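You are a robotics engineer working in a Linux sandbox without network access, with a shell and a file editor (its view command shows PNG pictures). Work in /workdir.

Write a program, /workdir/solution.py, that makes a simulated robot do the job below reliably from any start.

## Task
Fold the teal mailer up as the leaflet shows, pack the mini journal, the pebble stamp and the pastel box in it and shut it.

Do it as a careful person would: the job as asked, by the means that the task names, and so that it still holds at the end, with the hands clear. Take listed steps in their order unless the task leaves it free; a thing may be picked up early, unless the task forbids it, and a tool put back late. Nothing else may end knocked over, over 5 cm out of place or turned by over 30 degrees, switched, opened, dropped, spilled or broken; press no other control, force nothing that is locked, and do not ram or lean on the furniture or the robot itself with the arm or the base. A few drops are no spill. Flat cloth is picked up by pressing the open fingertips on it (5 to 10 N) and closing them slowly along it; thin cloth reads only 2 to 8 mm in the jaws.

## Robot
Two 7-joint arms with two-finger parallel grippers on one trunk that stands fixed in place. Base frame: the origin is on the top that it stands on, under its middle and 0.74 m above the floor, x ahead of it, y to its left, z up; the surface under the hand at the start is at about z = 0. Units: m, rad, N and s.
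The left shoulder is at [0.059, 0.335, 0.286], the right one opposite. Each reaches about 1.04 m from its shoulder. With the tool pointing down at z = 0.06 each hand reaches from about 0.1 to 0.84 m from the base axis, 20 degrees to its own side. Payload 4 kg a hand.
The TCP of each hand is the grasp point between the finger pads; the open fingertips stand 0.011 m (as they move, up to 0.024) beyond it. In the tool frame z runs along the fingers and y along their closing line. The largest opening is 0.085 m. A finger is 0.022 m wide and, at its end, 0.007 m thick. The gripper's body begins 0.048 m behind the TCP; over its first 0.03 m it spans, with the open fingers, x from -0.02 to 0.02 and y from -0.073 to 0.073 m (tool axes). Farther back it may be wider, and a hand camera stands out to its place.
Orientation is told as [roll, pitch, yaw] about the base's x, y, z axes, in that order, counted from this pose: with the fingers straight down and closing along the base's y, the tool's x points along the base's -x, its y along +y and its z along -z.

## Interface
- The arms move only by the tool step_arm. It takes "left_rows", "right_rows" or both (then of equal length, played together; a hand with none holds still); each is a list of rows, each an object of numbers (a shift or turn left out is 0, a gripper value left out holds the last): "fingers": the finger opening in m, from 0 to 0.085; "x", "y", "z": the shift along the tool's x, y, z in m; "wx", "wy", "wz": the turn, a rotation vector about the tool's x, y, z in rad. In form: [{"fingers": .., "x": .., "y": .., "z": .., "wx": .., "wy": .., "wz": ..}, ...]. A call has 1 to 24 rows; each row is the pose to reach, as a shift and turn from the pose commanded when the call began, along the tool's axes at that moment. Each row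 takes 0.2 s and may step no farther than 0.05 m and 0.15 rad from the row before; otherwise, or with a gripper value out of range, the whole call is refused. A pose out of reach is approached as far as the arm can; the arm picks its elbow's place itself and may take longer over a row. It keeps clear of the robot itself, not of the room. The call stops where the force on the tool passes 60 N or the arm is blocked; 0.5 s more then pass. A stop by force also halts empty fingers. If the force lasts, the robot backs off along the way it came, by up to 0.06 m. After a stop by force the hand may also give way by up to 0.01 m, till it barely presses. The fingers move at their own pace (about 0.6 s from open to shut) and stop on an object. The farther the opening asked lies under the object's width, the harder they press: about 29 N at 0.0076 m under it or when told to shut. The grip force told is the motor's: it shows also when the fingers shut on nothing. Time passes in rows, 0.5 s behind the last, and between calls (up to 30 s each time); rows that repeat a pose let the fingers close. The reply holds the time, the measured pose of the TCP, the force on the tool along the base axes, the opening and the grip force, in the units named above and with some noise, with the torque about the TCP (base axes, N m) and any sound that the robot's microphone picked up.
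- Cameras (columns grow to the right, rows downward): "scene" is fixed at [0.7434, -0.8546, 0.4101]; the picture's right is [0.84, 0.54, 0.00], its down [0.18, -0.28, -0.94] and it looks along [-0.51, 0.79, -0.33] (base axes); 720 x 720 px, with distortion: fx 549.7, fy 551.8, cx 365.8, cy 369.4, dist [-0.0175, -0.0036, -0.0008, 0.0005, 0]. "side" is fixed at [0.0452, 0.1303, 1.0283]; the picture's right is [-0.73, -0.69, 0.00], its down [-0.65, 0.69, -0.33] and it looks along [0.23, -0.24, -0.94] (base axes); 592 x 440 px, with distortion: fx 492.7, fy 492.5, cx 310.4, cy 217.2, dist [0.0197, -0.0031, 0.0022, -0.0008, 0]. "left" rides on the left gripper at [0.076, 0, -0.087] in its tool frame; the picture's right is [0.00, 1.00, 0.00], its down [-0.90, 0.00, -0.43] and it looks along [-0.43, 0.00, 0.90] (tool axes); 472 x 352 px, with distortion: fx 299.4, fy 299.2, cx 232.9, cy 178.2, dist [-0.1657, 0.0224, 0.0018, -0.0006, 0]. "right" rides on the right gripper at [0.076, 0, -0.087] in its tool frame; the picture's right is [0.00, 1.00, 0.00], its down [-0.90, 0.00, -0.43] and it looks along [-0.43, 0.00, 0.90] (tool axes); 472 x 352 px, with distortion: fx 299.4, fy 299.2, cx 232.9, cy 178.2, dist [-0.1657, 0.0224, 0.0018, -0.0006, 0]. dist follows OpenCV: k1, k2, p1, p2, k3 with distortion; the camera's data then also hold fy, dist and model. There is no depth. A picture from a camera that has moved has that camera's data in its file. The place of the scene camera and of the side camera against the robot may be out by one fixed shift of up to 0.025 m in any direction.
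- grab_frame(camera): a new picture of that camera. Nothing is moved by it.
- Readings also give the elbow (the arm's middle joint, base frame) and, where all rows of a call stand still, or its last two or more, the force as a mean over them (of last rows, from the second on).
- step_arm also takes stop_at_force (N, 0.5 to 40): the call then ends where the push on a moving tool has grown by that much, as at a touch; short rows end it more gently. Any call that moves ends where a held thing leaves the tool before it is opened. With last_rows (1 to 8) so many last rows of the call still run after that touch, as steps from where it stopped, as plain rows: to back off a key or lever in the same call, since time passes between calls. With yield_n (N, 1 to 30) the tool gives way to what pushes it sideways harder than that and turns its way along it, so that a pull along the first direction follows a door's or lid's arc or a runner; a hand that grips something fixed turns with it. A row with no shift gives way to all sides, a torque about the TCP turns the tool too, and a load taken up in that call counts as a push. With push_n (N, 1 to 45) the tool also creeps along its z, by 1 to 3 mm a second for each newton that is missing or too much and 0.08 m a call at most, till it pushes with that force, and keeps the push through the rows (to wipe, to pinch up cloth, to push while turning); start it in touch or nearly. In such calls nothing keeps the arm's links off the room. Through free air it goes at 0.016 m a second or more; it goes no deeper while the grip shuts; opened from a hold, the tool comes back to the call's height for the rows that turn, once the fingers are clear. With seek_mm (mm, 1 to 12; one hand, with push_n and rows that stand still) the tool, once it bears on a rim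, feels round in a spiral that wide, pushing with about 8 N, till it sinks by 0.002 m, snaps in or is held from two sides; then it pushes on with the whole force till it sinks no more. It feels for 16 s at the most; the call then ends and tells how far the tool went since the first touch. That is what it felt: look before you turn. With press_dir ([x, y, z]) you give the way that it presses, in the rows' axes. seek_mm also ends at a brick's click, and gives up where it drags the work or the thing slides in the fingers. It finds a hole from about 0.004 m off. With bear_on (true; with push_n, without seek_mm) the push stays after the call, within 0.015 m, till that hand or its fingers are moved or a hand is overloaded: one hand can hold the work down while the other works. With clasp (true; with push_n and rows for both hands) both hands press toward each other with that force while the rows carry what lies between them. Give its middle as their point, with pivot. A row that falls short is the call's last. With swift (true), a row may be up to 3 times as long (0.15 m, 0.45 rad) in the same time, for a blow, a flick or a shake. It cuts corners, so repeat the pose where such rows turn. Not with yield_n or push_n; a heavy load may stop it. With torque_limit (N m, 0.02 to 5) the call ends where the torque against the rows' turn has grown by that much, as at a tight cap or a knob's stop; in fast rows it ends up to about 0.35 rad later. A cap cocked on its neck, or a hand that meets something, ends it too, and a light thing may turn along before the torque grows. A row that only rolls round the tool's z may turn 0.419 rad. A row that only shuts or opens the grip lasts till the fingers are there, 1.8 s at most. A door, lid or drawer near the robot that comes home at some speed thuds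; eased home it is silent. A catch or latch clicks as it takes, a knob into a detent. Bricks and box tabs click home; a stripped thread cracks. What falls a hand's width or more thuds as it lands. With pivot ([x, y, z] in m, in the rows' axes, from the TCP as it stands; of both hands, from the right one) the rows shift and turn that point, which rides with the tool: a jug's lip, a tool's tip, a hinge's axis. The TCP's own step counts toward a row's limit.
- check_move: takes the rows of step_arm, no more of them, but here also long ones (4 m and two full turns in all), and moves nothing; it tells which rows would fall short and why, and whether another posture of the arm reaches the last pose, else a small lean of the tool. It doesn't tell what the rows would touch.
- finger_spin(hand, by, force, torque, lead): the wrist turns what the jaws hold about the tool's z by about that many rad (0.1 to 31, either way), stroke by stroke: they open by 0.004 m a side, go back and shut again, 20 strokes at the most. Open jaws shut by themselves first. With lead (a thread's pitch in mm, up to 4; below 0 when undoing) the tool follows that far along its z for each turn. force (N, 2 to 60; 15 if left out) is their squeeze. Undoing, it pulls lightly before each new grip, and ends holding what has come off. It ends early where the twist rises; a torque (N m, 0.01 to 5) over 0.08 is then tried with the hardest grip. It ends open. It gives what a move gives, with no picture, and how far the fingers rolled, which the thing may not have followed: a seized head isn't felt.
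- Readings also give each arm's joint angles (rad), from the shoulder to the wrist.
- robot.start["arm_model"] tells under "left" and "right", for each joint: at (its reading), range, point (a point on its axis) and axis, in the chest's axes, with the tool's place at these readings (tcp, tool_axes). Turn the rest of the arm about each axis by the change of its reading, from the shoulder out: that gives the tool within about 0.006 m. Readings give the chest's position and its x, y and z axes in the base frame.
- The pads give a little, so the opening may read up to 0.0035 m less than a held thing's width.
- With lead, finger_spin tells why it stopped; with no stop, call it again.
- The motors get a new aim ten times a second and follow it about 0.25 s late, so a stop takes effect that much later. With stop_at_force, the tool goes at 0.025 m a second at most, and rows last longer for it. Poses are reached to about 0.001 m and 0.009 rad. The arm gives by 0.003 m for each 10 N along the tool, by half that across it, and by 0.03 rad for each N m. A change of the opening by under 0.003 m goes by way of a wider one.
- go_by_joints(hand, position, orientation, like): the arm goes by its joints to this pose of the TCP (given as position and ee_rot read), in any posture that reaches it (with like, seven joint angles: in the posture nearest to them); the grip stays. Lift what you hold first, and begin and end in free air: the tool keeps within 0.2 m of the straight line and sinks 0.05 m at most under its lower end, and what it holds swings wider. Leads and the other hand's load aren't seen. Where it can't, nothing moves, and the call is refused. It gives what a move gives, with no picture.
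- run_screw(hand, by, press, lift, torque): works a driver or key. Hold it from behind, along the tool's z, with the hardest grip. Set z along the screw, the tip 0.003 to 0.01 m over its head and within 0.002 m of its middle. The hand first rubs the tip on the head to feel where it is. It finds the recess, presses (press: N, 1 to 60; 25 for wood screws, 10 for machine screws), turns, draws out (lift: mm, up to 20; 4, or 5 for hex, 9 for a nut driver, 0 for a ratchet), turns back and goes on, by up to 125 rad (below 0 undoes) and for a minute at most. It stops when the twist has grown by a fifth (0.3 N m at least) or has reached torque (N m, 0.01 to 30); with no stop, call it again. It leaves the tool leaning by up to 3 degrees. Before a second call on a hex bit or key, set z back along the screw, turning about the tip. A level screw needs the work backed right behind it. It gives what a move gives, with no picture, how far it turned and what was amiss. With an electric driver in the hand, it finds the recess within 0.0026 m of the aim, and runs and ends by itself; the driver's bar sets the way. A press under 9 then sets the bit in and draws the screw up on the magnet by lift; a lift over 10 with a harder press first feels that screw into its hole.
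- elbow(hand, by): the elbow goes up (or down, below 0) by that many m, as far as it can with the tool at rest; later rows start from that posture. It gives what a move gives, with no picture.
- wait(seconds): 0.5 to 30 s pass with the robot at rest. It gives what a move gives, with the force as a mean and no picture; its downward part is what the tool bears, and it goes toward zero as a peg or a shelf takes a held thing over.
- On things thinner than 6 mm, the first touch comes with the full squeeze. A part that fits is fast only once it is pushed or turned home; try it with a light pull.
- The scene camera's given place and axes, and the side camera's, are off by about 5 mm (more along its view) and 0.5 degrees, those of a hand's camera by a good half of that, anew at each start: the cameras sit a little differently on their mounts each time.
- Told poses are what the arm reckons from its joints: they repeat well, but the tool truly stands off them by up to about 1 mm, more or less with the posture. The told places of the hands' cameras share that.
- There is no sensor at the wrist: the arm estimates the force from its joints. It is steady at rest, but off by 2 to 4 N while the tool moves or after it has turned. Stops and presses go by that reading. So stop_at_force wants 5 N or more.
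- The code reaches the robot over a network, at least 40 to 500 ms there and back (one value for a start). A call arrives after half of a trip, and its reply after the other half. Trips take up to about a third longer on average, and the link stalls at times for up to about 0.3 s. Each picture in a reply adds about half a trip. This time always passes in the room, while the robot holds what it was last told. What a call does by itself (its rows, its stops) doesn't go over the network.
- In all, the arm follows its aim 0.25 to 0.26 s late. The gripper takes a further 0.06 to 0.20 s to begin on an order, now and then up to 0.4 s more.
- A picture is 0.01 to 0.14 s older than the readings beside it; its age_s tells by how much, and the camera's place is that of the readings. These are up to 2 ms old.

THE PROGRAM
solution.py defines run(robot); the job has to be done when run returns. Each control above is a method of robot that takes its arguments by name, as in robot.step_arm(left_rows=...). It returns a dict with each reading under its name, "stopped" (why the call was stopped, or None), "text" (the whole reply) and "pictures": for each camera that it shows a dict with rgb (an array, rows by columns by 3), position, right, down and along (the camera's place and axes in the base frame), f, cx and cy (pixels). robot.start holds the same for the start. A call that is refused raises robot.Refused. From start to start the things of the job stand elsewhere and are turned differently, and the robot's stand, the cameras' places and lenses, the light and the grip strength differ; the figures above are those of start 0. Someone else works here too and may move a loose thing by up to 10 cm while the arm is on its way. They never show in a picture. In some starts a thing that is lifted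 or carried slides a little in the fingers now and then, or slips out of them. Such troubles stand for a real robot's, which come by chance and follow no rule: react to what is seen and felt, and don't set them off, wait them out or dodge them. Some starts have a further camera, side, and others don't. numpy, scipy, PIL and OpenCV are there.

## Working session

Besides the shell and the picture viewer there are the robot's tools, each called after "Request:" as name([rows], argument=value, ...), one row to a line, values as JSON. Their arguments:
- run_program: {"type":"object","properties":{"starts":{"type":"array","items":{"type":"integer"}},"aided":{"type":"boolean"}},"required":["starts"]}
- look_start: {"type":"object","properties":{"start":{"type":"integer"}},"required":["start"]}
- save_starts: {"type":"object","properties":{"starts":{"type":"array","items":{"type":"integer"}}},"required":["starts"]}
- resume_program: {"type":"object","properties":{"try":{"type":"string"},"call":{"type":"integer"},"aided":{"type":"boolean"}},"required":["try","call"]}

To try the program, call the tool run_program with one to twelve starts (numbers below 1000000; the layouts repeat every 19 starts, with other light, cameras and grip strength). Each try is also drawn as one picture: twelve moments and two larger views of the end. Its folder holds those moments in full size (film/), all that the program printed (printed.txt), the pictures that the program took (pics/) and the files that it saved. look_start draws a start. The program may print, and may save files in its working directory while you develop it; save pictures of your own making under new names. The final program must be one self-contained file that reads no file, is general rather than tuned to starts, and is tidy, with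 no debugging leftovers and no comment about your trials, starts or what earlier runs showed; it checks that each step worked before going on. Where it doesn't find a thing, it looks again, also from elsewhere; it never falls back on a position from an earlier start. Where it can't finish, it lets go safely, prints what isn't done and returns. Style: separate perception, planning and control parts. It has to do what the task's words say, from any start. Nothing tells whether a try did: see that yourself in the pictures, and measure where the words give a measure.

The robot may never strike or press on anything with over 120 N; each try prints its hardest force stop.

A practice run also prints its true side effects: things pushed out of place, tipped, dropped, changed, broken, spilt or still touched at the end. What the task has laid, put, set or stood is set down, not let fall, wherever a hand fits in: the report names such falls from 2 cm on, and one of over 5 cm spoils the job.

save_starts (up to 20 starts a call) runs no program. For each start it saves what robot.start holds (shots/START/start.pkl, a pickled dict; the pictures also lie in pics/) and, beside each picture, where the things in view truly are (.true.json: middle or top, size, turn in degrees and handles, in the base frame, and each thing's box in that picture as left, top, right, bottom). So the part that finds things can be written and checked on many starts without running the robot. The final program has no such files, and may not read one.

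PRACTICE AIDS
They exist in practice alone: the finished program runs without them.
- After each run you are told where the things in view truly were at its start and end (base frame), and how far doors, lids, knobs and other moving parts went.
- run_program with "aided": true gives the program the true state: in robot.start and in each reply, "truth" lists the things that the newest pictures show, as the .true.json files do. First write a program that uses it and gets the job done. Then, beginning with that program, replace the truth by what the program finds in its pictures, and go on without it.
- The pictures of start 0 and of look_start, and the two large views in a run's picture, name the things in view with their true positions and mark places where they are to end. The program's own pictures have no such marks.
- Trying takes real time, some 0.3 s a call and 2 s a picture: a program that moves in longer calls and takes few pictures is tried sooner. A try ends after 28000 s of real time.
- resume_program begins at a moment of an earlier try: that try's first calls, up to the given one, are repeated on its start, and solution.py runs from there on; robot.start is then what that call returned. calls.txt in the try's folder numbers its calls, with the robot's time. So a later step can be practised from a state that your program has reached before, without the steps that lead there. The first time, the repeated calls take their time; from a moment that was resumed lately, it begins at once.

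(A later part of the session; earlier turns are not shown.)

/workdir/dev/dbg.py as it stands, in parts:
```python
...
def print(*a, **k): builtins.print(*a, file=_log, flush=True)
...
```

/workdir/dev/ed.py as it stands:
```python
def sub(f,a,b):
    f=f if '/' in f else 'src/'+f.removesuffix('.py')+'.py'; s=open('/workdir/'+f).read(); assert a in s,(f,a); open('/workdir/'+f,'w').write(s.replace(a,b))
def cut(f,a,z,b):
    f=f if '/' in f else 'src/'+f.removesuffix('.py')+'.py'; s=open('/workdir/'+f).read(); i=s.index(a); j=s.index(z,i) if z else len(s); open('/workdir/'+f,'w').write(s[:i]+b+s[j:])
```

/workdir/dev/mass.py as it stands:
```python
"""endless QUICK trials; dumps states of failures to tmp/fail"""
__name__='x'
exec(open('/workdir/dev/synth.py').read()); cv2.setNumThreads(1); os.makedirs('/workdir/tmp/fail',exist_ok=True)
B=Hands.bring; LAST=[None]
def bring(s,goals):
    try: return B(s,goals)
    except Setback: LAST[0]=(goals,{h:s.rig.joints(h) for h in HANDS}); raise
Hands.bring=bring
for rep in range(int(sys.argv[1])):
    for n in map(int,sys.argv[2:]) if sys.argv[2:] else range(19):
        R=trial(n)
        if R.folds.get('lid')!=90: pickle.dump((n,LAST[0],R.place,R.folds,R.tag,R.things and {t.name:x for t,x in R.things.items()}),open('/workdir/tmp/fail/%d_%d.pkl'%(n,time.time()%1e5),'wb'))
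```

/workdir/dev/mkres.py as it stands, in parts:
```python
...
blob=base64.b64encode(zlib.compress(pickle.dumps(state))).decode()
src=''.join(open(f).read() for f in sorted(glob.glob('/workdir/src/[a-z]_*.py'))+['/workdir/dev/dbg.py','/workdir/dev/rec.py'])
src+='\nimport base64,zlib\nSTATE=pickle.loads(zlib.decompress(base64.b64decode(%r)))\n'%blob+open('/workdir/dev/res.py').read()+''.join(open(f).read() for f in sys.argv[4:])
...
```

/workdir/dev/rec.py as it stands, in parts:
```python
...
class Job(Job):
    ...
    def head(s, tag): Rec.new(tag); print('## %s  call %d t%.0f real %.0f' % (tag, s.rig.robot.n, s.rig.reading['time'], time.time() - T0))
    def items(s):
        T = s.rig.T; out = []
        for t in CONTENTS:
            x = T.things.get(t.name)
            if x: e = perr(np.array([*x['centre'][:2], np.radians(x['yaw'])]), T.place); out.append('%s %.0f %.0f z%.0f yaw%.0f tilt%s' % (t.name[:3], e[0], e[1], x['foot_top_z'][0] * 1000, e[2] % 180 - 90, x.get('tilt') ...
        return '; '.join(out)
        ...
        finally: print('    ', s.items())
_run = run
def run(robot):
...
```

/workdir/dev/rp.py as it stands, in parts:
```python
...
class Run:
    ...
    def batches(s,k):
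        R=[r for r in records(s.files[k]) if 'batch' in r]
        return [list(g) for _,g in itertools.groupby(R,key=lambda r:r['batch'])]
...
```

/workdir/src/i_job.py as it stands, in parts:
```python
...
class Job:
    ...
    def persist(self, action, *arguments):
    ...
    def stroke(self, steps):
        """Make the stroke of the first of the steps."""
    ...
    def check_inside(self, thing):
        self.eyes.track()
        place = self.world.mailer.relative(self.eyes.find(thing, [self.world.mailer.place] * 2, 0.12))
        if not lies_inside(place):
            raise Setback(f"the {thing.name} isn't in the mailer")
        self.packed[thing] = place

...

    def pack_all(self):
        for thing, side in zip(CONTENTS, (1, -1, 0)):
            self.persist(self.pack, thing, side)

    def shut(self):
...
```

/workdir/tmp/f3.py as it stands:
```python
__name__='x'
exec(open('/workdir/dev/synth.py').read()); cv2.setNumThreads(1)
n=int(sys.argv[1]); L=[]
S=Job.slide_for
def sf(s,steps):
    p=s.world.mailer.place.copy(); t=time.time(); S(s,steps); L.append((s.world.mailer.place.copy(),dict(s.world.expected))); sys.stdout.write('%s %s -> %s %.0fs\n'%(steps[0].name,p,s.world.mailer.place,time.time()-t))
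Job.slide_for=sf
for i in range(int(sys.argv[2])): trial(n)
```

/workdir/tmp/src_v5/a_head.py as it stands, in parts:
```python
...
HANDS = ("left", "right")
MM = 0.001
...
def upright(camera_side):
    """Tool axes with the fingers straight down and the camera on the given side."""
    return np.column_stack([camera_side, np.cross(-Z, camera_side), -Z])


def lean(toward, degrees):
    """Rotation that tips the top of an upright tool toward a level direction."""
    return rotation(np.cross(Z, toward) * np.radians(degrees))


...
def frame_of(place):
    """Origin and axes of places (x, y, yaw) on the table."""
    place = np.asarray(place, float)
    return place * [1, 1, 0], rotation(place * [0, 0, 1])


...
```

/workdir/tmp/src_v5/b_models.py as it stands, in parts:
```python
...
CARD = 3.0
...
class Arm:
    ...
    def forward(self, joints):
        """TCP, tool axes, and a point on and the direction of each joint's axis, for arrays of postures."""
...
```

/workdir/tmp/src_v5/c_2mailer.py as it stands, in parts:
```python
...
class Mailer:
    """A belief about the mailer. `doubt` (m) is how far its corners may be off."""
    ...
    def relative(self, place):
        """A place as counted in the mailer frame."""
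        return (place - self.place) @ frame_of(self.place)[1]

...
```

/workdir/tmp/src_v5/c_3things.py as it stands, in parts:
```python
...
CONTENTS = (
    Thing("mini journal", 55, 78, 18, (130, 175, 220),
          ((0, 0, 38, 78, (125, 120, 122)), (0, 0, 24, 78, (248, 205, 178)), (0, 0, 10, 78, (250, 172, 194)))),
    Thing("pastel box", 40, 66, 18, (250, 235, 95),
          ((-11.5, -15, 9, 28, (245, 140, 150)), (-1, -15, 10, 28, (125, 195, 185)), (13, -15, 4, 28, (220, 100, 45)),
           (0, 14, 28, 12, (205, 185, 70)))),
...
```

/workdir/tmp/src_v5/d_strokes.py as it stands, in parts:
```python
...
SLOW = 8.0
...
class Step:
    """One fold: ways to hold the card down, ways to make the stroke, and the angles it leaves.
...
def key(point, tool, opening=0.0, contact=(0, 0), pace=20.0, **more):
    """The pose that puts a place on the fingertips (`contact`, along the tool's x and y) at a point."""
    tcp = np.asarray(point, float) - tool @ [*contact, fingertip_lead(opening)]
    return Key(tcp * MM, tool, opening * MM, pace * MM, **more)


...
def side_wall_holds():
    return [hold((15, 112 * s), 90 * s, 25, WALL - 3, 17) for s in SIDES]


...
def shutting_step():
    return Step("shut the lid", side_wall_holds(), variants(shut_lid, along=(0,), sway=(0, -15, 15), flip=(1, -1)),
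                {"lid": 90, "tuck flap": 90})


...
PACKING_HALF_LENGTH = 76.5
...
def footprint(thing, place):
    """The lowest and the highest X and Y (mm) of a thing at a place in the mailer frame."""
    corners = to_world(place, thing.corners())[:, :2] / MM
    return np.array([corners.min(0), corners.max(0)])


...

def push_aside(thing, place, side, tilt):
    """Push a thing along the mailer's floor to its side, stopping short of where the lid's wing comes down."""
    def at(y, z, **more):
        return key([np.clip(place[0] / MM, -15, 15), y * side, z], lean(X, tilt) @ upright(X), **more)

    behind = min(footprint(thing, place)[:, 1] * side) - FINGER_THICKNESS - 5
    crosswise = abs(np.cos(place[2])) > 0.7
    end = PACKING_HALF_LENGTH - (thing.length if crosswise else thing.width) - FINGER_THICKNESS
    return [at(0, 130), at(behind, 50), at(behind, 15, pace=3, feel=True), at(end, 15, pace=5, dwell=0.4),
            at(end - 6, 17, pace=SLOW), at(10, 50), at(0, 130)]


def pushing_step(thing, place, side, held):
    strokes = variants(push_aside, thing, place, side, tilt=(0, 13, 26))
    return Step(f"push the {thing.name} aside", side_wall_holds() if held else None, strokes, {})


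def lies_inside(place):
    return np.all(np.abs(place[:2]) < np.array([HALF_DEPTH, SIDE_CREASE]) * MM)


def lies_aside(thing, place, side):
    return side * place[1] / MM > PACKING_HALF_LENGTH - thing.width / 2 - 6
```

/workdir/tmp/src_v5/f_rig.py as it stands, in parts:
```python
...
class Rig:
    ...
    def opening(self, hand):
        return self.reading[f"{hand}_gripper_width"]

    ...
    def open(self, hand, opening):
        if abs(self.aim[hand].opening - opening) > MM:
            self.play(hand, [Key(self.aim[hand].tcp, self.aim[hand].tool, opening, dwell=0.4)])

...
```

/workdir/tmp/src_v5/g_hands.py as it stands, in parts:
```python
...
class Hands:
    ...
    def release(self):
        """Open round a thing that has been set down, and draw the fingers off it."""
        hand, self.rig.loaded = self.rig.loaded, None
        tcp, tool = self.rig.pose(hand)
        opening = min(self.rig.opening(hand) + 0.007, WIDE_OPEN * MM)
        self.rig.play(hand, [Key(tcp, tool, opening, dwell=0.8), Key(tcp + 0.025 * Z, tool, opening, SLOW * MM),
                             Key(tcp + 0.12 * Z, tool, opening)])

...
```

```bash
cd /workdir && tail -3 tmp/o2 | cut -c1-200; cat > tmp/v.py <<'E'
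exec(open('/workdir/dev/rp.py').read())
for d in sorted(glob.glob('/workdir/runs/03[34]_*')+glob.glob('/workdir/runs/028_*')):
    R=Run(d); heads=[l for l in open(d+'/log.txt') if l.startswith('##')]; out=[]
    for k,h in enumerate(heads):
        if 'pack mini' in h or 'pack pastel' in h:
            tl=None
            for b in R.batches(k+1):
                r=b[-1]; o,A=frame_of(r['place'])
                for hd in HANDS:
                    tcp,tool=R.arms[hd].forward(r['q'][hd])[:2]; p=A.T@(tcp+.024*tool[:,2]-o)*1000
                    if abs(p[2]-130)<3 and abs(p[1])<8: tl=round(np.degrees(np.arcsin(-(A.T@tool[:,2])[0])))
            x=r['things'][h[8:].split('  ')[0]]; e=Mailer(r['place'],{}).relative(np.array([*x['centre'][:2],np.radians(x['yaw'])]))
            if tl is not None: out.append((tl,round(e[1]*1000),round(np.degrees(e[2])%180-90)))
        if 'shut' in h: r=R.batches(k+1)[0][-1]; out.append([round(r['folds'][s+' lid wing']) for s in('right','left')])
    if out: print(d[-3:],*out)
E
python3 tmp/v.py; sed -n 135,216p src/b_models.py | grep -A22 "def outward_shape"
```

```text
fold the left lid wing [ 0.221 -0.089  4.078] -> [ 0.198 -0.069  8.845] 8s
pack the pastel box [ 0.198 -0.069  8.845] -> [ 0.187 -0.109  8.705] 4s
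1 survey 0s [0. 0. 0.](24 L31).(10 L4).[0.49 -56]...[0.00 39]..[0.43 66].......[0.01 -169]......[0.03 -86]..P[0.04 -8]PP.<The mailer is folded, packed and shut.> sim 1399s cpu 101s {}
290 (0, 48, -1) (13, -60, 0) [91, 92]
363 (0, 45, 1) (0, -58, 0) [93, 92]
553 (13, 52, 6) (13, -56, -7) [93, 93]
593 (0, 47, 0) (0, -53, 0) [92, 94]
614 (0, 49, 1) (13, -60, -8) [91, 87]
675 (0, 49, 0) (0, -54, 0) [91, 92]
696 (0, 48, 0) (0, -56, 0) [94, 93]
759 (0, 49, 0) (0, -54, 0) [92, 93]
782 (0, 46, 0) (0, -58, 0) [94, 92]
805 (0, 52, 1) (13, -57, -2) [94, 93]
826 (0, 48, -1) (0, -55, -1) [92, 92]
871 (0, 47, -1) (0, -58, -2) [93, 91]
899 (13, 50, 10) (13, -60, -14) [91, 92]
912 (0, 51, 1) (0, -55, 0) [94, 94]
936 (0, 46, 0) (0, -58, -1) [90, 91]
958 (0, 50, 0) (0, -55, 0) [93, 92]
980 (0, 47, 0) (0, -58, 0) [94, 91]
    def outward_shape(self, joints, opening):
        """Balls (x, y, z, radius) that cover all that a camera sees of the arm and the stand."""
        tcp, tool = self.forward(joints)[:2]
        shape = [np.c_[self.balls(joints), ARM_RADII + 0.008][2:]]
        for side, (out, z, radius) in itertools.product((1, -1), FINGER_BALLS):
            shape.append(np.append(tcp + tool @ [0, side * (opening / 2 + out), z], radius))
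        for start, end, radius in STAND + [(self.shoulder * [1, 1, 0], self.shoulder, BASE_RADIUS + 0.01)]:
            shape += [np.append(at, radius + 0.012) for at in np.linspace(start, end, 16)]
        return np.vstack(shape)

    def wrap_in_balls(self, tcp, tool, wrist, elbow):
        balls = np.empty(elbow.shape[:-1] + (len(ARM_RADII), 3), np.float32)
        balls[..., :len(HAND_BALLS), :] = tcp[..., None, :] + HAND_BALLS[:, :3] @ np.swapaxes(tool, -1, -2)
        links = [wrist + (elbow - wrist) * t for t in (0, 0.3, 0.62, 1)]
        links += [elbow + (self.shoulder - elbow) * t for t in (0.25, 0.5, 0.75)]
        for i, point in enumerate(links, len(HAND_BALLS)):
            balls[..., i, :] = point
        return balls


def gap_between_arms(one, another):
    """Least gap between each of the ball sets (..., a, balls, 3) and each of (..., b, balls, 3)."""
    count = len(ARM_RADII)
```

```bash
cd /workdir && cat > tmp/e.py <<'E'
exec(open('/workdir/dev/ed.py').read())
sub('d_strokes','''                {"lid": 90, "tuck flap": 90})''','''                {"lid": 90, "tuck flap": 90}, 8)''')
sub('d_strokes','def push_aside(thing, place, side, tilt):','def push_aside(thing, place, side):')
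sub('d_strokes','y * side, z], lean(X, tilt) @ upright(X), **more)\n\n    behind','y * side, z], upright(X), **more)\n\n    behind')
cut('d_strokes','def pushing_step(','def lies_inside','''def pushing_step(thing, place, side, held):
    return Step(f"push the {thing.name} aside", side_wall_holds() if held else None, [push_aside(thing, place, side)], {})


def overhang(thing, place):
    """How far (mm) a thing reaches beyond the packing space, toward where a wing of the lid comes down."""
    return np.abs(footprint(thing, place)[:, 1]).max() - PACKING_HALF_LENGTH


def draw_in(thing, place):
    """Press lightly on a thing that lies too far out and draw it back into the packing space."""
    side, top = np.sign(place[1]), CARD + thing.height

    def at(y, z, **more):
        return key([np.clip(place[0] / MM, -15, 15), y * side, z], lean(-Y * side, 7) @ upright(X), **more)

    start = abs(place[1]) / MM - thing.width / 4
    end = start - overhang(thing, place) - 1
    return [at(20, 130), at(start, 60), at(start, top + 5, pace=SLOW), at(start, top - 2.5, pace=2, dwell=0.4),
            at(end, top - 2.5, pace=2, dwell=0.4), at(end, top + 10, pace=4), at(20, 130)]


def drawing_step(thing, place):
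    return Step(f"draw the {thing.name} in", side_wall_holds(), [draw_in(thing, place)], {})


''')
sub('g_hands','self.rig.opening(hand) + 0.007','self.rig.opening(hand) + 0.005')
sub('i_job','''    def pack_all(self):
        for thing, side in zip(CONTENTS, (1, -1, 0)):
            self.persist(self.pack, thing, side)
''','''    def clear_wings(self, thing):
        """See to it that a packed thing isn't in the way of the lid's wings."""
        self.check_inside(thing)
        for allowed in (5.5, 7):
            if overhang(thing, self.packed[thing]) > allowed:
                self.stroke([drawing_step(thing, self.packed[thing])])
                self.check_inside(thing)

    def pack_all(self):
        for thing, side in zip(CONTENTS, (1, -1, 0)):
            self.persist(self.pack, thing, side)
        for thing in CONTENTS[:2]:
            self.persist(self.clear_wings, thing)
''')
sub('dev/rec.py','_run = run','''    def clear_wings(s, thing):
        s.head('clear ' + thing.name); s.check_inside(thing); print('   over%.1f' % overhang(thing, s.packed[thing]))
        if FORCE and thing is CONTENTS[FORCE % 2]: globals()['PACKING_HALF_LENGTH'] -= 6; s.stroke([drawing_step(thing, s.packed[thing])]); globals()['PACKING_HALF_LENGTH'] += 6
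        try: super().clear_wings(thing)
        finally: print('    ', s.items())
FORCE = int(np.random.default_rng().choice([1, 1, 2]))
_run = run''')
E
python3 tmp/e.py; export OMP_NUM_THREADS=1 OPENBLAS_NUM_THREADS=1 QUICK=1 REAL=1; (timeout 575 python3 -u dev/mass.py 1 0 2 3 4 5 6 7 8 9 > tmp/o1 2>&1 &) ; timeout 575 python3 -u dev/mass.py 1 10 11 12 13 14 15 16 17 18 > tmp/o2 2>&1; cat tmp/o1 tmp/o2 | sed 's/survey 0s [^]]*]//; s/<The mailer is folded, packed and shut.>/OK/' | cut -c1-300
```

```text
0 (27 L11).(27 L5)......[0.06 15]............[0.02 -1]...PPP.OK sim 1085s cpu 63s {}
2 (29 L5).(-2 L16)[0.07 -70](28 L11).......[0.25 -89]............[0.02 -8]..PPP.OK sim 1238s cpu 52s {}
3 (28 L10).[0.09 5](15 L3)...................[0.06 11]..PPP.OK sim 1150s cpu 43s {}
4 (18 L43).(-58 L19)[0.08 32](28 L10).....[0.15 62]....[0.24 69]............PPP.OK sim 1291s cpu 48s {}
5 (27 L14).(-7 L1)[0.06 -175](29 L3)....[0.04 12].................PPP.OK sim 1222s cpu 41s {}
6 (29 L0).(-31 L10)[0.11 41](28 L10).....[0.13 63]....[0.07 16].........[0.04 -12]...PPP.OK sim 1248s cpu 46s {}
7 (26 L16).(29 L5).[0.21 30]....[0.08 77]....[0.12 46]............PPP.OK sim 1250s cpu 38s {}

square the front wall [ 0.248 -0.069  0.708] -> [ 0.184 -0.113  1.407] 12s
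shut the lid [ 0.184 -0.113  1.407] -> [ 0.204 -0.101  1.516] 11s
1 (24 L31).(10 L4).[0.50 -65]...[0.04 10]...[0.41 101]..........[0.08 40]....PPP[0.02 6].OK sim 1358s cpu 121s {'stand': (4, 'pack/row/1255')}
10 (29 L5).(-5 L16)[0.12 -36](28 L11).......[0.11 13]..............PPP.OK sim 1246s cpu 83s {'leaf': (5, 'fold the left lid wing/row/876')}
11 (27 L10).(-12 L89)[0.06 35](28 L3).....................PPP.OK sim 1108s cpu 40s {}
12 (28 L10).(27 L12)..[0.14 37]...................PPP.OK sim 1127s cpu 34s {}
13 (27 L11).(11 L94)..[0.10 12].....[0.01 4]..............PPP.OK sim 1187s cpu 37s {}
14 (28 L10).(15 L43).....................PPP.OK sim 1115s cpu 20s {}
15 (28 L10).[0.06 -158](29 L5).....................PPP.OK sim 1190s cpu 40s {}
16 (27 L14).(29 L0)...[0.11 -68].......[0.21 21]...........PPP.OK sim 1225s cpu 37s {}
17 (28 L10).(27 L11).....[0.05 -4]................PPP.OK sim 1074s cpu 20s {}
18 (28 L10).(-30 L0)[0.08 61](29 L2)....[0.06 108].....[0.21 -85].........[0.03 67]...PPP.OK sim 1255s cpu 45s {}
```

```bash
cd /workdir && pkill -f mass.py; pkill -f f3.py; dev/mk dev/rec.py; python3 -c "print([n%19 for n in (1008,1028,1049,1074,1097,1117,1138,1158,1171,1191,1203,1219)])"
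```

```text
[1, 2, 4, 10, 14, 15, 17, 18, 12, 13, 6, 3]
```

Request:
run_program(starts=[1008,1028,1049,1074,1097,1117,1138,1158,1171,1191,1203,1219], aided=true)

```text
start 1008: the program ran to its end; ended at 1100 s after 462 calls; force stops 0; side effects: none; picture: runs/036_start1008/film.png
truly, at the start (base frame, m): teal mailer middle [0.144, -0.129, 0.002], turned 83.0 degrees; mini journal middle [0.404, 0.225, 0.015], turned -11.0 degrees; teal mailer inside top [0.14, -0.129, 0.003], turned 83.0 degrees; pebble stamp middle [0.378, 0.123, 0.016], turned -20.0 degrees; pastel box middle [0.348, 0.029, 0.015], turned -12.0 degrees; narrow walnut board middle [0.379, 0.133, 0.003], turned -15.0 degrees; teal mailer right front ear middle [0.245, -0.021, 0.002], turned to -0.0 degrees (shut 90.0, open 0.0); teal mailer right inner wall middle [0.168, 0.068, 0.002], turned to 0.0 degrees (shut 90.0, open 0.0); teal mailer left front ear middle [0.216, -0.259, 0.002], turned to -0.0 degrees (shut 90.0, open 0.0); teal mailer front wall middle [0.232, -0.14, 0.002], turned to 0.0 degrees (shut 90.0, open 0.0); teal mailer right wall top middle [0.164, 0.034, 0.002], turned to 0.0 degrees (shut 90.0, open 0.0); teal mailer right outer wall middle [0.16, 0.0, 0.002], turned to -0.0 degrees (shut 90.0, open 0.0)
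truly, at the end (base frame, m): mini journal middle [0.404, 0.225, 0.015], turned -11.0 degrees; pebble stamp middle [0.378, 0.123, 0.016], turned -20.0 degrees; pastel box middle [0.348, 0.029, 0.015], turned -12.0 degrees; narrow walnut board middle [0.379, 0.133, 0.003], turned -15.0 degrees
truly, parts that move: teal mailer right front ear turns from 90 (shut) to 0 (open) degrees: -0 at the start, -15.3 to -0 on the way, -4.3 at the end; teal mailer right inner wall turns from 90 (shut) to 0 (open) degrees: 0 at the start, 0 to 0 on the way, -0 at the end; teal mailer left front ear turns from 90 (shut) to 0 (open) degrees: -0 at the start, -1 to 1.9 on the way, 1.4 at the end; teal mailer front wall turns from 90 (shut) to 0 (open) degrees: 0 at the start, 0 to 90.3 on the way, 51.6 at the end; teal mailer right wall top turns from 90 (shut) to 0 (open) degrees: 0 at the start, -0.1 to 0 on the way, -0.1 at the end; teal mailer right outer wall turns from 90 (shut) to 0 (open) degrees: -0 at the start, -41.4 to 0.2 on the way, -26.4 at the end; teal mailer right back ear turns from 90 (shut) to 0 (open) degrees: 0 at the start, -77.2 to 0.2 on the way, -43.9 at the end; teal mailer back wall turns from 90 (shut) to 0 (open) degrees: -0 at the start, -0 to 160.7 on the way, 82.1 at the end

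start 1028: the program ran to its end; ended at 2004 s after 986 calls; force stops 0; side effects: none; picture: runs/036_start1028/film.png
truly, at the start (base frame, m): teal mailer middle [0.239, -0.412, 0.002], turned -48.0 degrees; mini journal middle [0.648, -0.654, 0.015], turned -170.0 degrees; teal mailer inside top [0.242, -0.409, 0.003], turned -48.0 degrees; pebble stamp middle [0.634, -0.549, 0.016], turned -179.0 degrees; pastel box middle [0.627, -0.451, 0.015], turned -171.0 degrees; leaflet middle [0.638, -0.106, 0.133], turned -32.0 degrees; teal mailer right back ear middle [0.384, -0.441, 0.002], turned to 0.0 degrees (shut 90.0, open 0.0); teal mailer right wall top middle [0.35, -0.533, 0.002], turned to 0.0 degrees (shut 90.0, open 0.0); teal mailer right inner wall middle [0.373, -0.558, 0.002], turned to 0.0 degrees (shut 90.0, open 0.0); teal mailer right outer wall middle [0.326, -0.507, 0.002], turned to -0.0 degrees (shut 90.0, open 0.0); teal mailer right lid wing middle [0.442, -0.375, 0.002], turned to 0.0 degrees (shut 90.0, open 0.0); teal mailer right front ear middle [0.256, -0.559, 0.002], turned to -0.0 degrees (shut 90.0, open 0.0); teal mailer back wall middle [0.304, -0.352, 0.002], turned to -0.0 degrees (shut 90.0, open 0.0); teal mailer lid middle [0.367, -0.294, 0.002], turned to -0.0 degrees (shut 90.0, open 0.0); teal mailer front wall middle [0.174, -0.471, 0.002], turned to 0.0 degrees (shut 90.0, open 0.0); narrow walnut board middle [0.637, -0.559, 0.003], turned -174.0 degrees
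truly, at the end (base frame, m): teal mailer middle [0.365, -0.215, 0.002], turned 138.0 degrees; teal mailer left wall top middle [0.436, -0.278, 0.064], turned to 94.3 degrees (shut 90.0, open 0.0); teal mailer lid middle [0.364, -0.215, 0.062], turned to 91.8 degrees (shut 90.0, open 0.0); teal mailer left lid wing middle [0.429, -0.273, 0.039], turned to 91.2 degrees (shut 90.0, open 0.0); teal mailer left outer wall middle [0.439, -0.28, 0.033], turned to 89.6 degrees (shut 90.0, open 0.0); teal mailer back wall middle [0.328, -0.257, 0.033], turned to 90.6 degrees (shut 90.0, open 0.0); teal mailer tuck flap middle [0.401, -0.175, 0.032], turned to 87.8 degrees (shut 90.0, open 0.0); teal mailer front wall middle [0.403, -0.172, 0.033], turned to 89.8 degrees (shut 90.0, open 0.0); teal mailer right wall top middle [0.294, -0.152, 0.064], turned to 91.7 degrees (shut 90.0, open 0.0); teal mailer right lid wing middle [0.299, -0.158, 0.039], turned to 91.1 degrees (shut 90.0, open 0.0); teal mailer right inner wall middle [0.297, -0.154, 0.033], turned to 87.6 degrees (shut 90.0, open 0.0); teal mailer right outer wall middle [0.291, -0.149, 0.033], turned to 89.6 degrees (shut 90.0, open 0.0); leaflet middle [0.638, -0.106, 0.133], turned -32.0 degrees
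truly, parts that move: teal mailer right back ear turns from 90 (shut) to 0 (open) degrees: 0 at the start, -77 to 154 on the way, 89.5 at the end; teal mailer right wall top turns from 90 (shut) to 0 (open) degrees: 0 at the start, -2.4 to 99 on the way, 91.7 at the end; teal mailer right inner wall turns from 90 (shut) to 0 (open) degrees: 0 at the start, -0.3 to 108.8 on the way, 87.6 at the end; teal mailer right outer wall turns from 90 (shut) to 0 (open) degrees: -0 at the start, -0.2 to 90.5 on the way, 89.6 at the end; teal mailer right lid wing turns from 90 (shut) to 0 (open) degrees: 0 at the start, 0 to 154.2 on the way, 91.1 at the end; teal mailer right front ear turns from 90 (shut) to 0 (open) degrees: -0 at the start, -53.8 to 156.8 on the way, 89.5 at the end; teal mailer back wall turns from 90 (shut) to 0 (open) degrees: -0 at the start, -0.1 to 160.7 on the way, 90.6 at the end; teal mailer lid turns from 90 (shut) to 0 (open) degrees: -0 at the start, -69.4 to 91.8 on the way, 91.8 at the end

start 1049: the program did not end by itself; ended at 272 s after 105 calls; force stops 0; side effects: none; picture: runs/036_start1049/film.png
truly, at the start (base frame, m): teal mailer middle [0.208, -0.259, 0.002], turned -35.0 degrees; mini journal middle [0.643, -0.475, 0.015], turned -81.0 degrees; teal mailer inside top [0.21, -0.256, 0.003], turned -35.0 degrees; pebble stamp middle [0.538, -0.487, 0.016], turned -90.0 degrees; pastel box middle [0.44, -0.491, 0.015], turned -82.0 degrees; leaflet middle [0.466, 0.074, 0.133], turned -43.0 degrees; narrow walnut board middle [0.547, -0.484, 0.003], turned -85.0 degrees; teal mailer tuck flap middle [0.354, -0.048, 0.002], turned to -0.0 degrees (shut 90.0, open 0.0); teal mailer right lid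 wing middle [0.398, -0.178, 0.002], turned to 0.0 degrees (shut 90.0, open 0.0); teal mailer lid middle [0.307, -0.116, 0.002], turned to -0.0 degrees (shut 90.0, open 0.0); teal mailer right inner wall middle [0.371, -0.373, 0.002], turned to 0.0 degrees (shut 90.0, open 0.0); teal mailer right front ear middle [0.257, -0.399, 0.002], turned to -0.0 degrees (shut 90.0, open 0.0); teal mailer right wall top middle [0.343, -0.353, 0.002], turned to 0.0 degrees (shut 90.0, open 0.0); teal mailer right back ear middle [0.356, -0.256, 0.002], turned to 0.0 degrees (shut 90.0, open 0.0); teal mailer right outer wall middle [0.315, -0.333, 0.002], turned to -0.0 degrees (shut 90.0, open 0.0); teal mailer left lid wing middle [0.216, -0.053, 0.002], turned to 0.0 degrees (shut 90.0, open 0.0)
truly, at the end (base frame, m): teal mailer middle [0.208, -0.261, 0.002], turned -34.0 degrees; mini journal middle [0.643, -0.475, 0.015], turned -81.0 degrees; teal mailer inside top [0.21, -0.258, 0.003], turned -34.0 degrees; pebble stamp middle [0.538, -0.487, 0.016], turned -90.0 degrees; pastel box middle [0.44, -0.491, 0.015], turned -82.0 degrees; teal mailer tuck flap middle [0.346, -0.057, 0.024], turned to 52.0 degrees (shut 90.0, open 0.0); teal mailer lid middle [0.306, -0.116, 0.002], turned to 0.1 degrees (shut 90.0, open 0.0); teal mailer back wall middle [0.258, -0.188, 0.002], turned to -0.1 degrees (shut 90.0, open 0.0); leaflet middle [0.466, 0.074, 0.133], turned -43.0 degrees; teal mailer right lid wing middle [0.397, -0.178, 0.002], turned to 0.4 degrees (shut 90.0, open 0.0); teal mailer right back ear middle [0.356, -0.256, 0.002], turned to 0.2 degrees (shut 90.0, open 0.0); teal mailer left lid wing middle [0.215, -0.055, 0.002], turned to 0.6 degrees (shut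 90.0, open 0.0); teal mailer left back ear middle [0.157, -0.122, 0.002], turned to 0.2 degrees (shut 90.0, open 0.0); teal mailer right outer wall middle [0.316, -0.334, 0.002], turned to 0.0 degrees (shut 90.0, open 0.0); teal mailer right wall top middle [0.345, -0.353, 0.002], turned to -0.0 degrees (shut 90.0, open 0.0); teal mailer left outer wall middle [0.1, -0.188, 0.002], turned to 0.0 degrees (shut 90.0, open 0.0)
truly, parts that move: teal mailer tuck flap turns from 90 (shut) to 0 (open) degrees: -0 at the start, -0 to 52 on the way, 52 at the end; teal mailer right lid wing turns from 90 (shut) to 0 (open) degrees: 0 at the start, 0 to 0.4 on the way, 0.4 at the end; teal mailer lid turns from 90 (shut) to 0 (open) degrees: -0 at the start, -0 to 0.1 on the way, 0.1 at the end; teal mailer right inner wall turns from 90 (shut) to 0 (open) degrees: 0 at the start, 0 to 0 on the way, 0 at the end; teal mailer right front ear turns from 90 (shut) to 0 (open) degrees: -0 at the start, -0 to -0 on the way, -0 at the end; teal mailer right wall top turns from 90 (shut) to 0 (open) degrees: 0 at the start, 0 to 0 on the way, -0 at the end; teal mailer right back ear turns from 90 (shut) to 0 (open) degrees: 0 at the start, 0 to 0.2 on the way, 0.2 at the end; teal mailer right outer wall turns from 90 (shut) to 0 (open) degrees: -0 at the start, -0 to -0 on the way, 0 at the end

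start 1074: the program did not end by itself; ended at 253 s after 97 calls; force stops 0; side effects: none; picture: runs/036_start1074/film.png
truly, at the start (base frame, m): teal mailer middle [0.246, -0.412, 0.002], turned -56.0 degrees; mini journal middle [0.622, -0.499, 0.015], turned 8.0 degrees; teal mailer inside top [0.25, -0.41, 0.003], turned -56.0 degrees; pebble stamp middle [0.631, -0.605, 0.016], turned -1.0 degrees; pastel box middle [0.634, -0.703, 0.015], turned 7.0 degrees; teal mailer left lid wing middle [0.328, -0.223, 0.002], turned to 0.0 degrees (shut 90.0, open 0.0); leaflet middle [0.648, -0.155, 0.133], turned -61.0 degrees; teal mailer right front ear middle [0.242, -0.56, 0.002], turned to -0.0 degrees (shut 90.0, open 0.0); teal mailer tuck flap middle [0.459, -0.267, 0.002], turned to -0.0 degrees (shut 90.0, open 0.0); teal mailer left back ear middle [0.25, -0.264, 0.002], turned to 0.0 degrees (shut 90.0, open 0.0); teal mailer front wall middle [0.174, -0.462, 0.002], turned to 0.0 degrees (shut 90.0, open 0.0); teal mailer lid middle [0.39, -0.314, 0.002], turned to -0.0 degrees (shut 90.0, open 0.0); teal mailer right wall top middle [0.339, -0.549, 0.002], turned to 0.0 degrees (shut 90.0, open 0.0); teal mailer right outer wall middle [0.319, -0.52, 0.002], turned to -0.0 degrees (shut 90.0, open 0.0); teal mailer right inner wall middle [0.358, -0.577, 0.002], turned to 0.0 degrees (shut 90.0, open 0.0); teal mailer left inner wall middle [0.134, -0.248, 0.002], turned to 0.0 degrees (shut 90.0, open 0.0)
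truly, at the end (base frame, m): teal mailer middle [0.246, -0.413, 0.002], turned -56.0 degrees; mini journal middle [0.622, -0.499, 0.015], turned 8.0 degrees; teal mailer inside top [0.249, -0.41, 0.003], turned -56.0 degrees; pebble stamp middle [0.631, -0.605, 0.016], turned -1.0 degrees; pastel box middle [0.634, -0.703, 0.015], turned 7.0 degrees; teal mailer tuck flap middle [0.449, -0.274, 0.024], turned to 53.2 degrees (shut 90.0, open 0.0); teal mailer lid middle [0.39, -0.314, 0.002], turned to 0.1 degrees (shut 90.0, open 0.0); teal mailer back wall middle [0.319, -0.363, 0.002], turned to -0.1 degrees (shut 90.0, open 0.0); teal mailer right lid wing middle [0.453, -0.405, 0.002], turned to 0.2 degrees (shut 90.0, open 0.0); teal mailer left lid wing middle [0.328, -0.223, 0.002], turned to 0.9 degrees (shut 90.0, open 0.0); teal mailer right back ear middle [0.385, -0.463, 0.002], turned to 0.1 degrees (shut 90.0, open 0.0); teal mailer left back ear middle [0.25, -0.265, 0.002], turned to 0.4 degrees (shut 90.0, open 0.0); leaflet middle [0.648, -0.155, 0.133], turned -61.0 degrees; teal mailer right outer wall middle [0.319, -0.52, 0.002], turned to -0.0 degrees (shut 90.0, open 0.0); teal mailer left outer wall middle [0.173, -0.305, 0.002], turned to 0.0 degrees (shut 90.0, open 0.0); teal mailer right wall top middle [0.339, -0.549, 0.002], turned to -0.0 degrees (shut 90.0, open 0.0)
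truly, parts that move: teal mailer left lid wing turns from 90 (shut) to 0 (open) degrees: 0 at the start, 0 to 0.9 on the way, 0.9 at the end; teal mailer right front ear turns from 90 (shut) to 0 (open) degrees: -0 at the start, -0 to -0 on the way, -0 at the end; teal mailer tuck flap turns from 90 (shut) to 0 (open) degrees: -0 at the start, -0 to 53.2 on the way, 53.2 at the end; teal mailer left back ear turns from 90 (shut) to 0 (open) degrees: 0 at the start, 0 to 0.4 on the way, 0.4 at the end; teal mailer front wall turns from 90 (shut) to 0 (open) degrees: 0 at the start, 0 to 0 on the way, 0 at the end; teal mailer lid turns from 90 (shut) to 0 (open) degrees: -0 at the start, -0 to 0.1 on the way, 0.1 at the end; teal mailer right wall top turns from 90 (shut) to 0 (open) degrees: 0 at the start, 0 to 0 on the way, -0 at the end; teal mailer right outer wall turns from 90 (shut) to 0 (open) degrees: -0 at the start, -0 to -0 on the way, -0 at the end

start 1097: the program ran to its end; ended at 1491 s after 892 calls; force stops 0; side effects: none; picture: runs/036_start1097/film.png
truly, at the start (base frame, m): teal mailer middle [0.456, 0.138, 0.002], turned 48.0 degrees; mini journal middle [0.784, 0.46, 0.015], turned -111.0 degrees; teal mailer inside top [0.453, 0.141, 0.003], turned 48.0 degrees; pebble stamp middle [0.687, 0.502, 0.016], turned -120.0 degrees; pastel box middle [0.599, 0.546, 0.015], turned -112.0 degrees; teal mailer left outer wall middle [0.37, 0.041, 0.002], turned to -0.0 degrees (shut 90.0, open 0.0); teal mailer left wall top middle [0.347, 0.015, 0.002], turned to 0.0 degrees (shut 90.0, open 0.0); teal mailer left inner wall middle [0.324, -0.011, 0.002], turned to 0.0 degrees (shut 90.0, open 0.0); teal mailer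 left back ear middle [0.312, 0.106, 0.002], turned to 0.0 degrees (shut 90.0, open 0.0); teal mailer left front ear middle [0.441, -0.009, 0.002], turned to -0.0 degrees (shut 90.0, open 0.0); teal mailer back wall middle [0.39, 0.197, 0.002], turned to -0.0 degrees (shut 90.0, open 0.0); teal mailer front wall middle [0.522, 0.08, 0.002], turned to 0.0 degrees (shut 90.0, open 0.0); teal mailer right lid wing middle [0.399, 0.337, 0.002], turned to 0.0 degrees (shut 90.0, open 0.0); leaflet middle [0.213, 0.62, 0.133], turned 44.0 degrees; teal mailer left lid wing middle [0.252, 0.172, 0.002], turned to 0.0 degrees (shut 90.0, open 0.0); teal mailer lid middle [0.326, 0.254, 0.002], turned to -0.0 degrees (shut 90.0, open 0.0)
truly, at the end (base frame, m): teal mailer middle [0.477, 0.159, 0.002], turned 46.0 degrees; teal mailer right wall top middle [0.543, 0.227, 0.064], turned to 93.4 degrees (shut 90.0, open 0.0); teal mailer lid middle [0.477, 0.159, 0.062], turned to 91.2 degrees (shut 90.0, open 0.0); teal mailer back wall middle [0.437, 0.197, 0.033], turned to 91.2 degrees (shut 90.0, open 0.0); teal mailer right lid wing middle [0.536, 0.221, 0.039], turned to 92.2 degrees (shut 90.0, open 0.0); teal mailer right inner wall middle [0.54, 0.224, 0.033], turned to 86.0 degrees (shut 90.0, open 0.0); teal mailer right outer wall middle [0.545, 0.23, 0.033], turned to 89.6 degrees (shut 90.0, open 0.0); teal mailer left wall top middle [0.411, 0.09, 0.064], turned to 91.6 degrees (shut 90.0, open 0.0); teal mailer left lid wing middle [0.416, 0.097, 0.039], turned to 90.4 degrees (shut 90.0, open 0.0); teal mailer tuck flap middle [0.516, 0.121, 0.032], turned to 88.4 degrees (shut 90.0, open 0.0); teal mailer front wall middle [0.518, 0.119, 0.033], turned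 to 88.9 degrees (shut 90.0, open 0.0); teal mailer left outer wall middle [0.408, 0.088, 0.033], turned to 89.6 degrees (shut 90.0, open 0.0); leaflet middle [0.213, 0.62, 0.133], turned 44.0 degrees
truly, parts that move: teal mailer left outer wall turns from 90 (shut) to 0 (open) degrees: -0 at the start, -0.1 to 90.5 on the way, 89.6 at the end; teal mailer left wall top turns from 90 (shut) to 0 (open) degrees: 0 at the start, -0.7 to 99.2 on the way, 91.6 at the end; teal mailer left inner wall turns from 90 (shut) to 0 (open) degrees: 0 at the start, -0.2 to 109.6 on the way, 87.8 at the end; teal mailer left back ear turns from 90 (shut) to 0 (open) degrees: 0 at the start, -77.5 to 152 on the way, 89.5 at the end; teal mailer left front ear turns from 90 (shut) to 0 (open) degrees: -0 at the start, -68.1 to 153.5 on the way, 89.5 at the end; teal mailer back wall turns from 90 (shut) to 0 (open) degrees: -0 at the start, -0.1 to 160.8 on the way, 91.2 at the end; teal mailer front wall turns from 90 (shut) to 0 (open) degrees: 0 at the start, 0 to 159.5 on the way, 88.9 at the end; teal mailer right lid wing turns from 90 (shut) to 0 (open) degrees: 0 at the start, 0 to 155.8 on the way, 92.2 at the end

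start 1117: the program ran to its end; ended at 1852 s after 941 calls; force stops 0; side effects: none; picture: runs/036_start1117/film.png
truly, at the start (base frame, m): teal mailer middle [0.383, 0.242, 0.002], turned 62.0 degrees; mini journal middle [0.384, 0.523, 0.015], turned -121.0 degrees; teal mailer inside top [0.38, 0.243, 0.003], turned 62.0 degrees; pebble stamp middle [0.297, 0.583, 0.016], turned -130.0 degrees; pastel box middle [0.219, 0.643, 0.015], turned -122.0 degrees; narrow walnut board middle [0.306, 0.579, 0.003], turned -125.0 degrees; teal mailer right inner wall middle [0.477, 0.417, 0.002], turned to 0.0 degrees (shut 90.0, open 0.0); teal mailer right wall top middle [0.46, 0.387, 0.002], turned to 0.0 degrees (shut 90.0, open 0.0); teal mailer right back ear middle [0.363, 0.388, 0.002], turned to 0.0 degrees (shut 90.0, open 0.0); teal mailer right outer wall middle [0.444, 0.356, 0.002], turned to -0.0 degrees (shut 90.0, open 0.0); teal mailer right lid wing middle [0.28, 0.421, 0.002], turned to 0.0 degrees (shut 90.0, open 0.0); teal mailer left front ear middle [0.404, 0.095, 0.002], turned to -0.0 degrees (shut 90.0, open 0.0); teal mailer left inner wall middle [0.29, 0.066, 0.002], turned to 0.0 degrees (shut 90.0, open 0.0); teal mailer left wall top middle [0.306, 0.096, 0.002], turned to 0.0 degrees (shut 90.0, open 0.0); teal mailer left outer wall middle [0.322, 0.127, 0.002], turned to -0.0 degrees (shut 90.0, open 0.0); teal mailer right front ear middle [0.516, 0.307, 0.002], turned to -0.0 degrees (shut 90.0, open 0.0)
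truly, at the end (base frame, m): teal mailer middle [0.386, 0.236, 0.002], turned -117.0 degrees; teal mailer left wall top middle [0.43, 0.321, 0.064], turned to 92.3 degrees (shut 90.0, open 0.0); teal mailer lid middle [0.387, 0.236, 0.062], turned to 91.2 degrees (shut 90.0, open 0.0); teal mailer left lid wing middle [0.426, 0.312, 0.039], turned to 92.1 degrees (shut 90.0, open 0.0); teal mailer left front ear middle [0.399, 0.337, 0.034], turned to 89.5 degrees (shut 90.0, open 0.0); teal mailer left outer wall middle [0.431, 0.324, 0.033], turned to 89.6 degrees (shut 90.0, open 0.0); teal mailer front wall middle [0.333, 0.263, 0.033], turned to 84.6 degrees (shut 90.0, open 0.0); teal mailer back wall middle [0.436, 0.211, 0.033], turned to 91.2 degrees (shut 90.0, open 0.0); teal mailer right wall top middle [0.343, 0.151, 0.064], turned to 91.6 degrees (shut 90.0, open 0.0); teal mailer right inner wall middle [0.345, 0.155, 0.033], turned to 87.8 degrees (shut 90.0, open 0.0); teal mailer right front ear middle [0.312, 0.167, 0.034], turned to 89.5 degrees (shut 90.0, open 0.0); teal mailer right outer wall middle [0.341, 0.148, 0.033], turned to 89.6 degrees (shut 90.0, open 0.0); narrow walnut board middle [0.306, 0.579, 0.003], turned -125.0 degrees
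truly, parts that move: teal mailer right inner wall turns from 90 (shut) to 0 (open) degrees: 0 at the start, -0.2 to 109.7 on the way, 87.8 at the end; teal mailer right wall top turns from 90 (shut) to 0 (open) degrees: 0 at the start, -1 to 100.5 on the way, 91.6 at the end; teal mailer right back ear turns from 90 (shut) to 0 (open) degrees: 0 at the start, -75.7 to 152.6 on the way, 89.5 at the end; teal mailer right outer wall turns from 90 (shut) to 0 (open) degrees: -0 at the start, -0.1 to 90.5 on the way, 89.6 at the end; teal mailer right lid wing turns from 90 (shut) to 0 (open) degrees: 0 at the start, 0 to 157.1 on the way, 93 at the end; teal mailer left front ear turns from 90 (shut) to 0 (open) degrees: -0 at the start, -57 to 154.2 on the way, 89.5 at the end; teal mailer left inner wall turns from 90 (shut) to 0 (open) degrees: 0 at the start, -0.2 to 109.7 on the way, 87 at the end; teal mailer left wall top turns from 90 (shut) to 0 (open) degrees: 0 at the start, -2.5 to 97.2 on the way, 92.3 at the end

start 1138: the program ran to its end; ended at 1643 s after 961 calls; force stops 1, the hardest at 60 N; side effects: none; picture: runs/036_start1138/film.png
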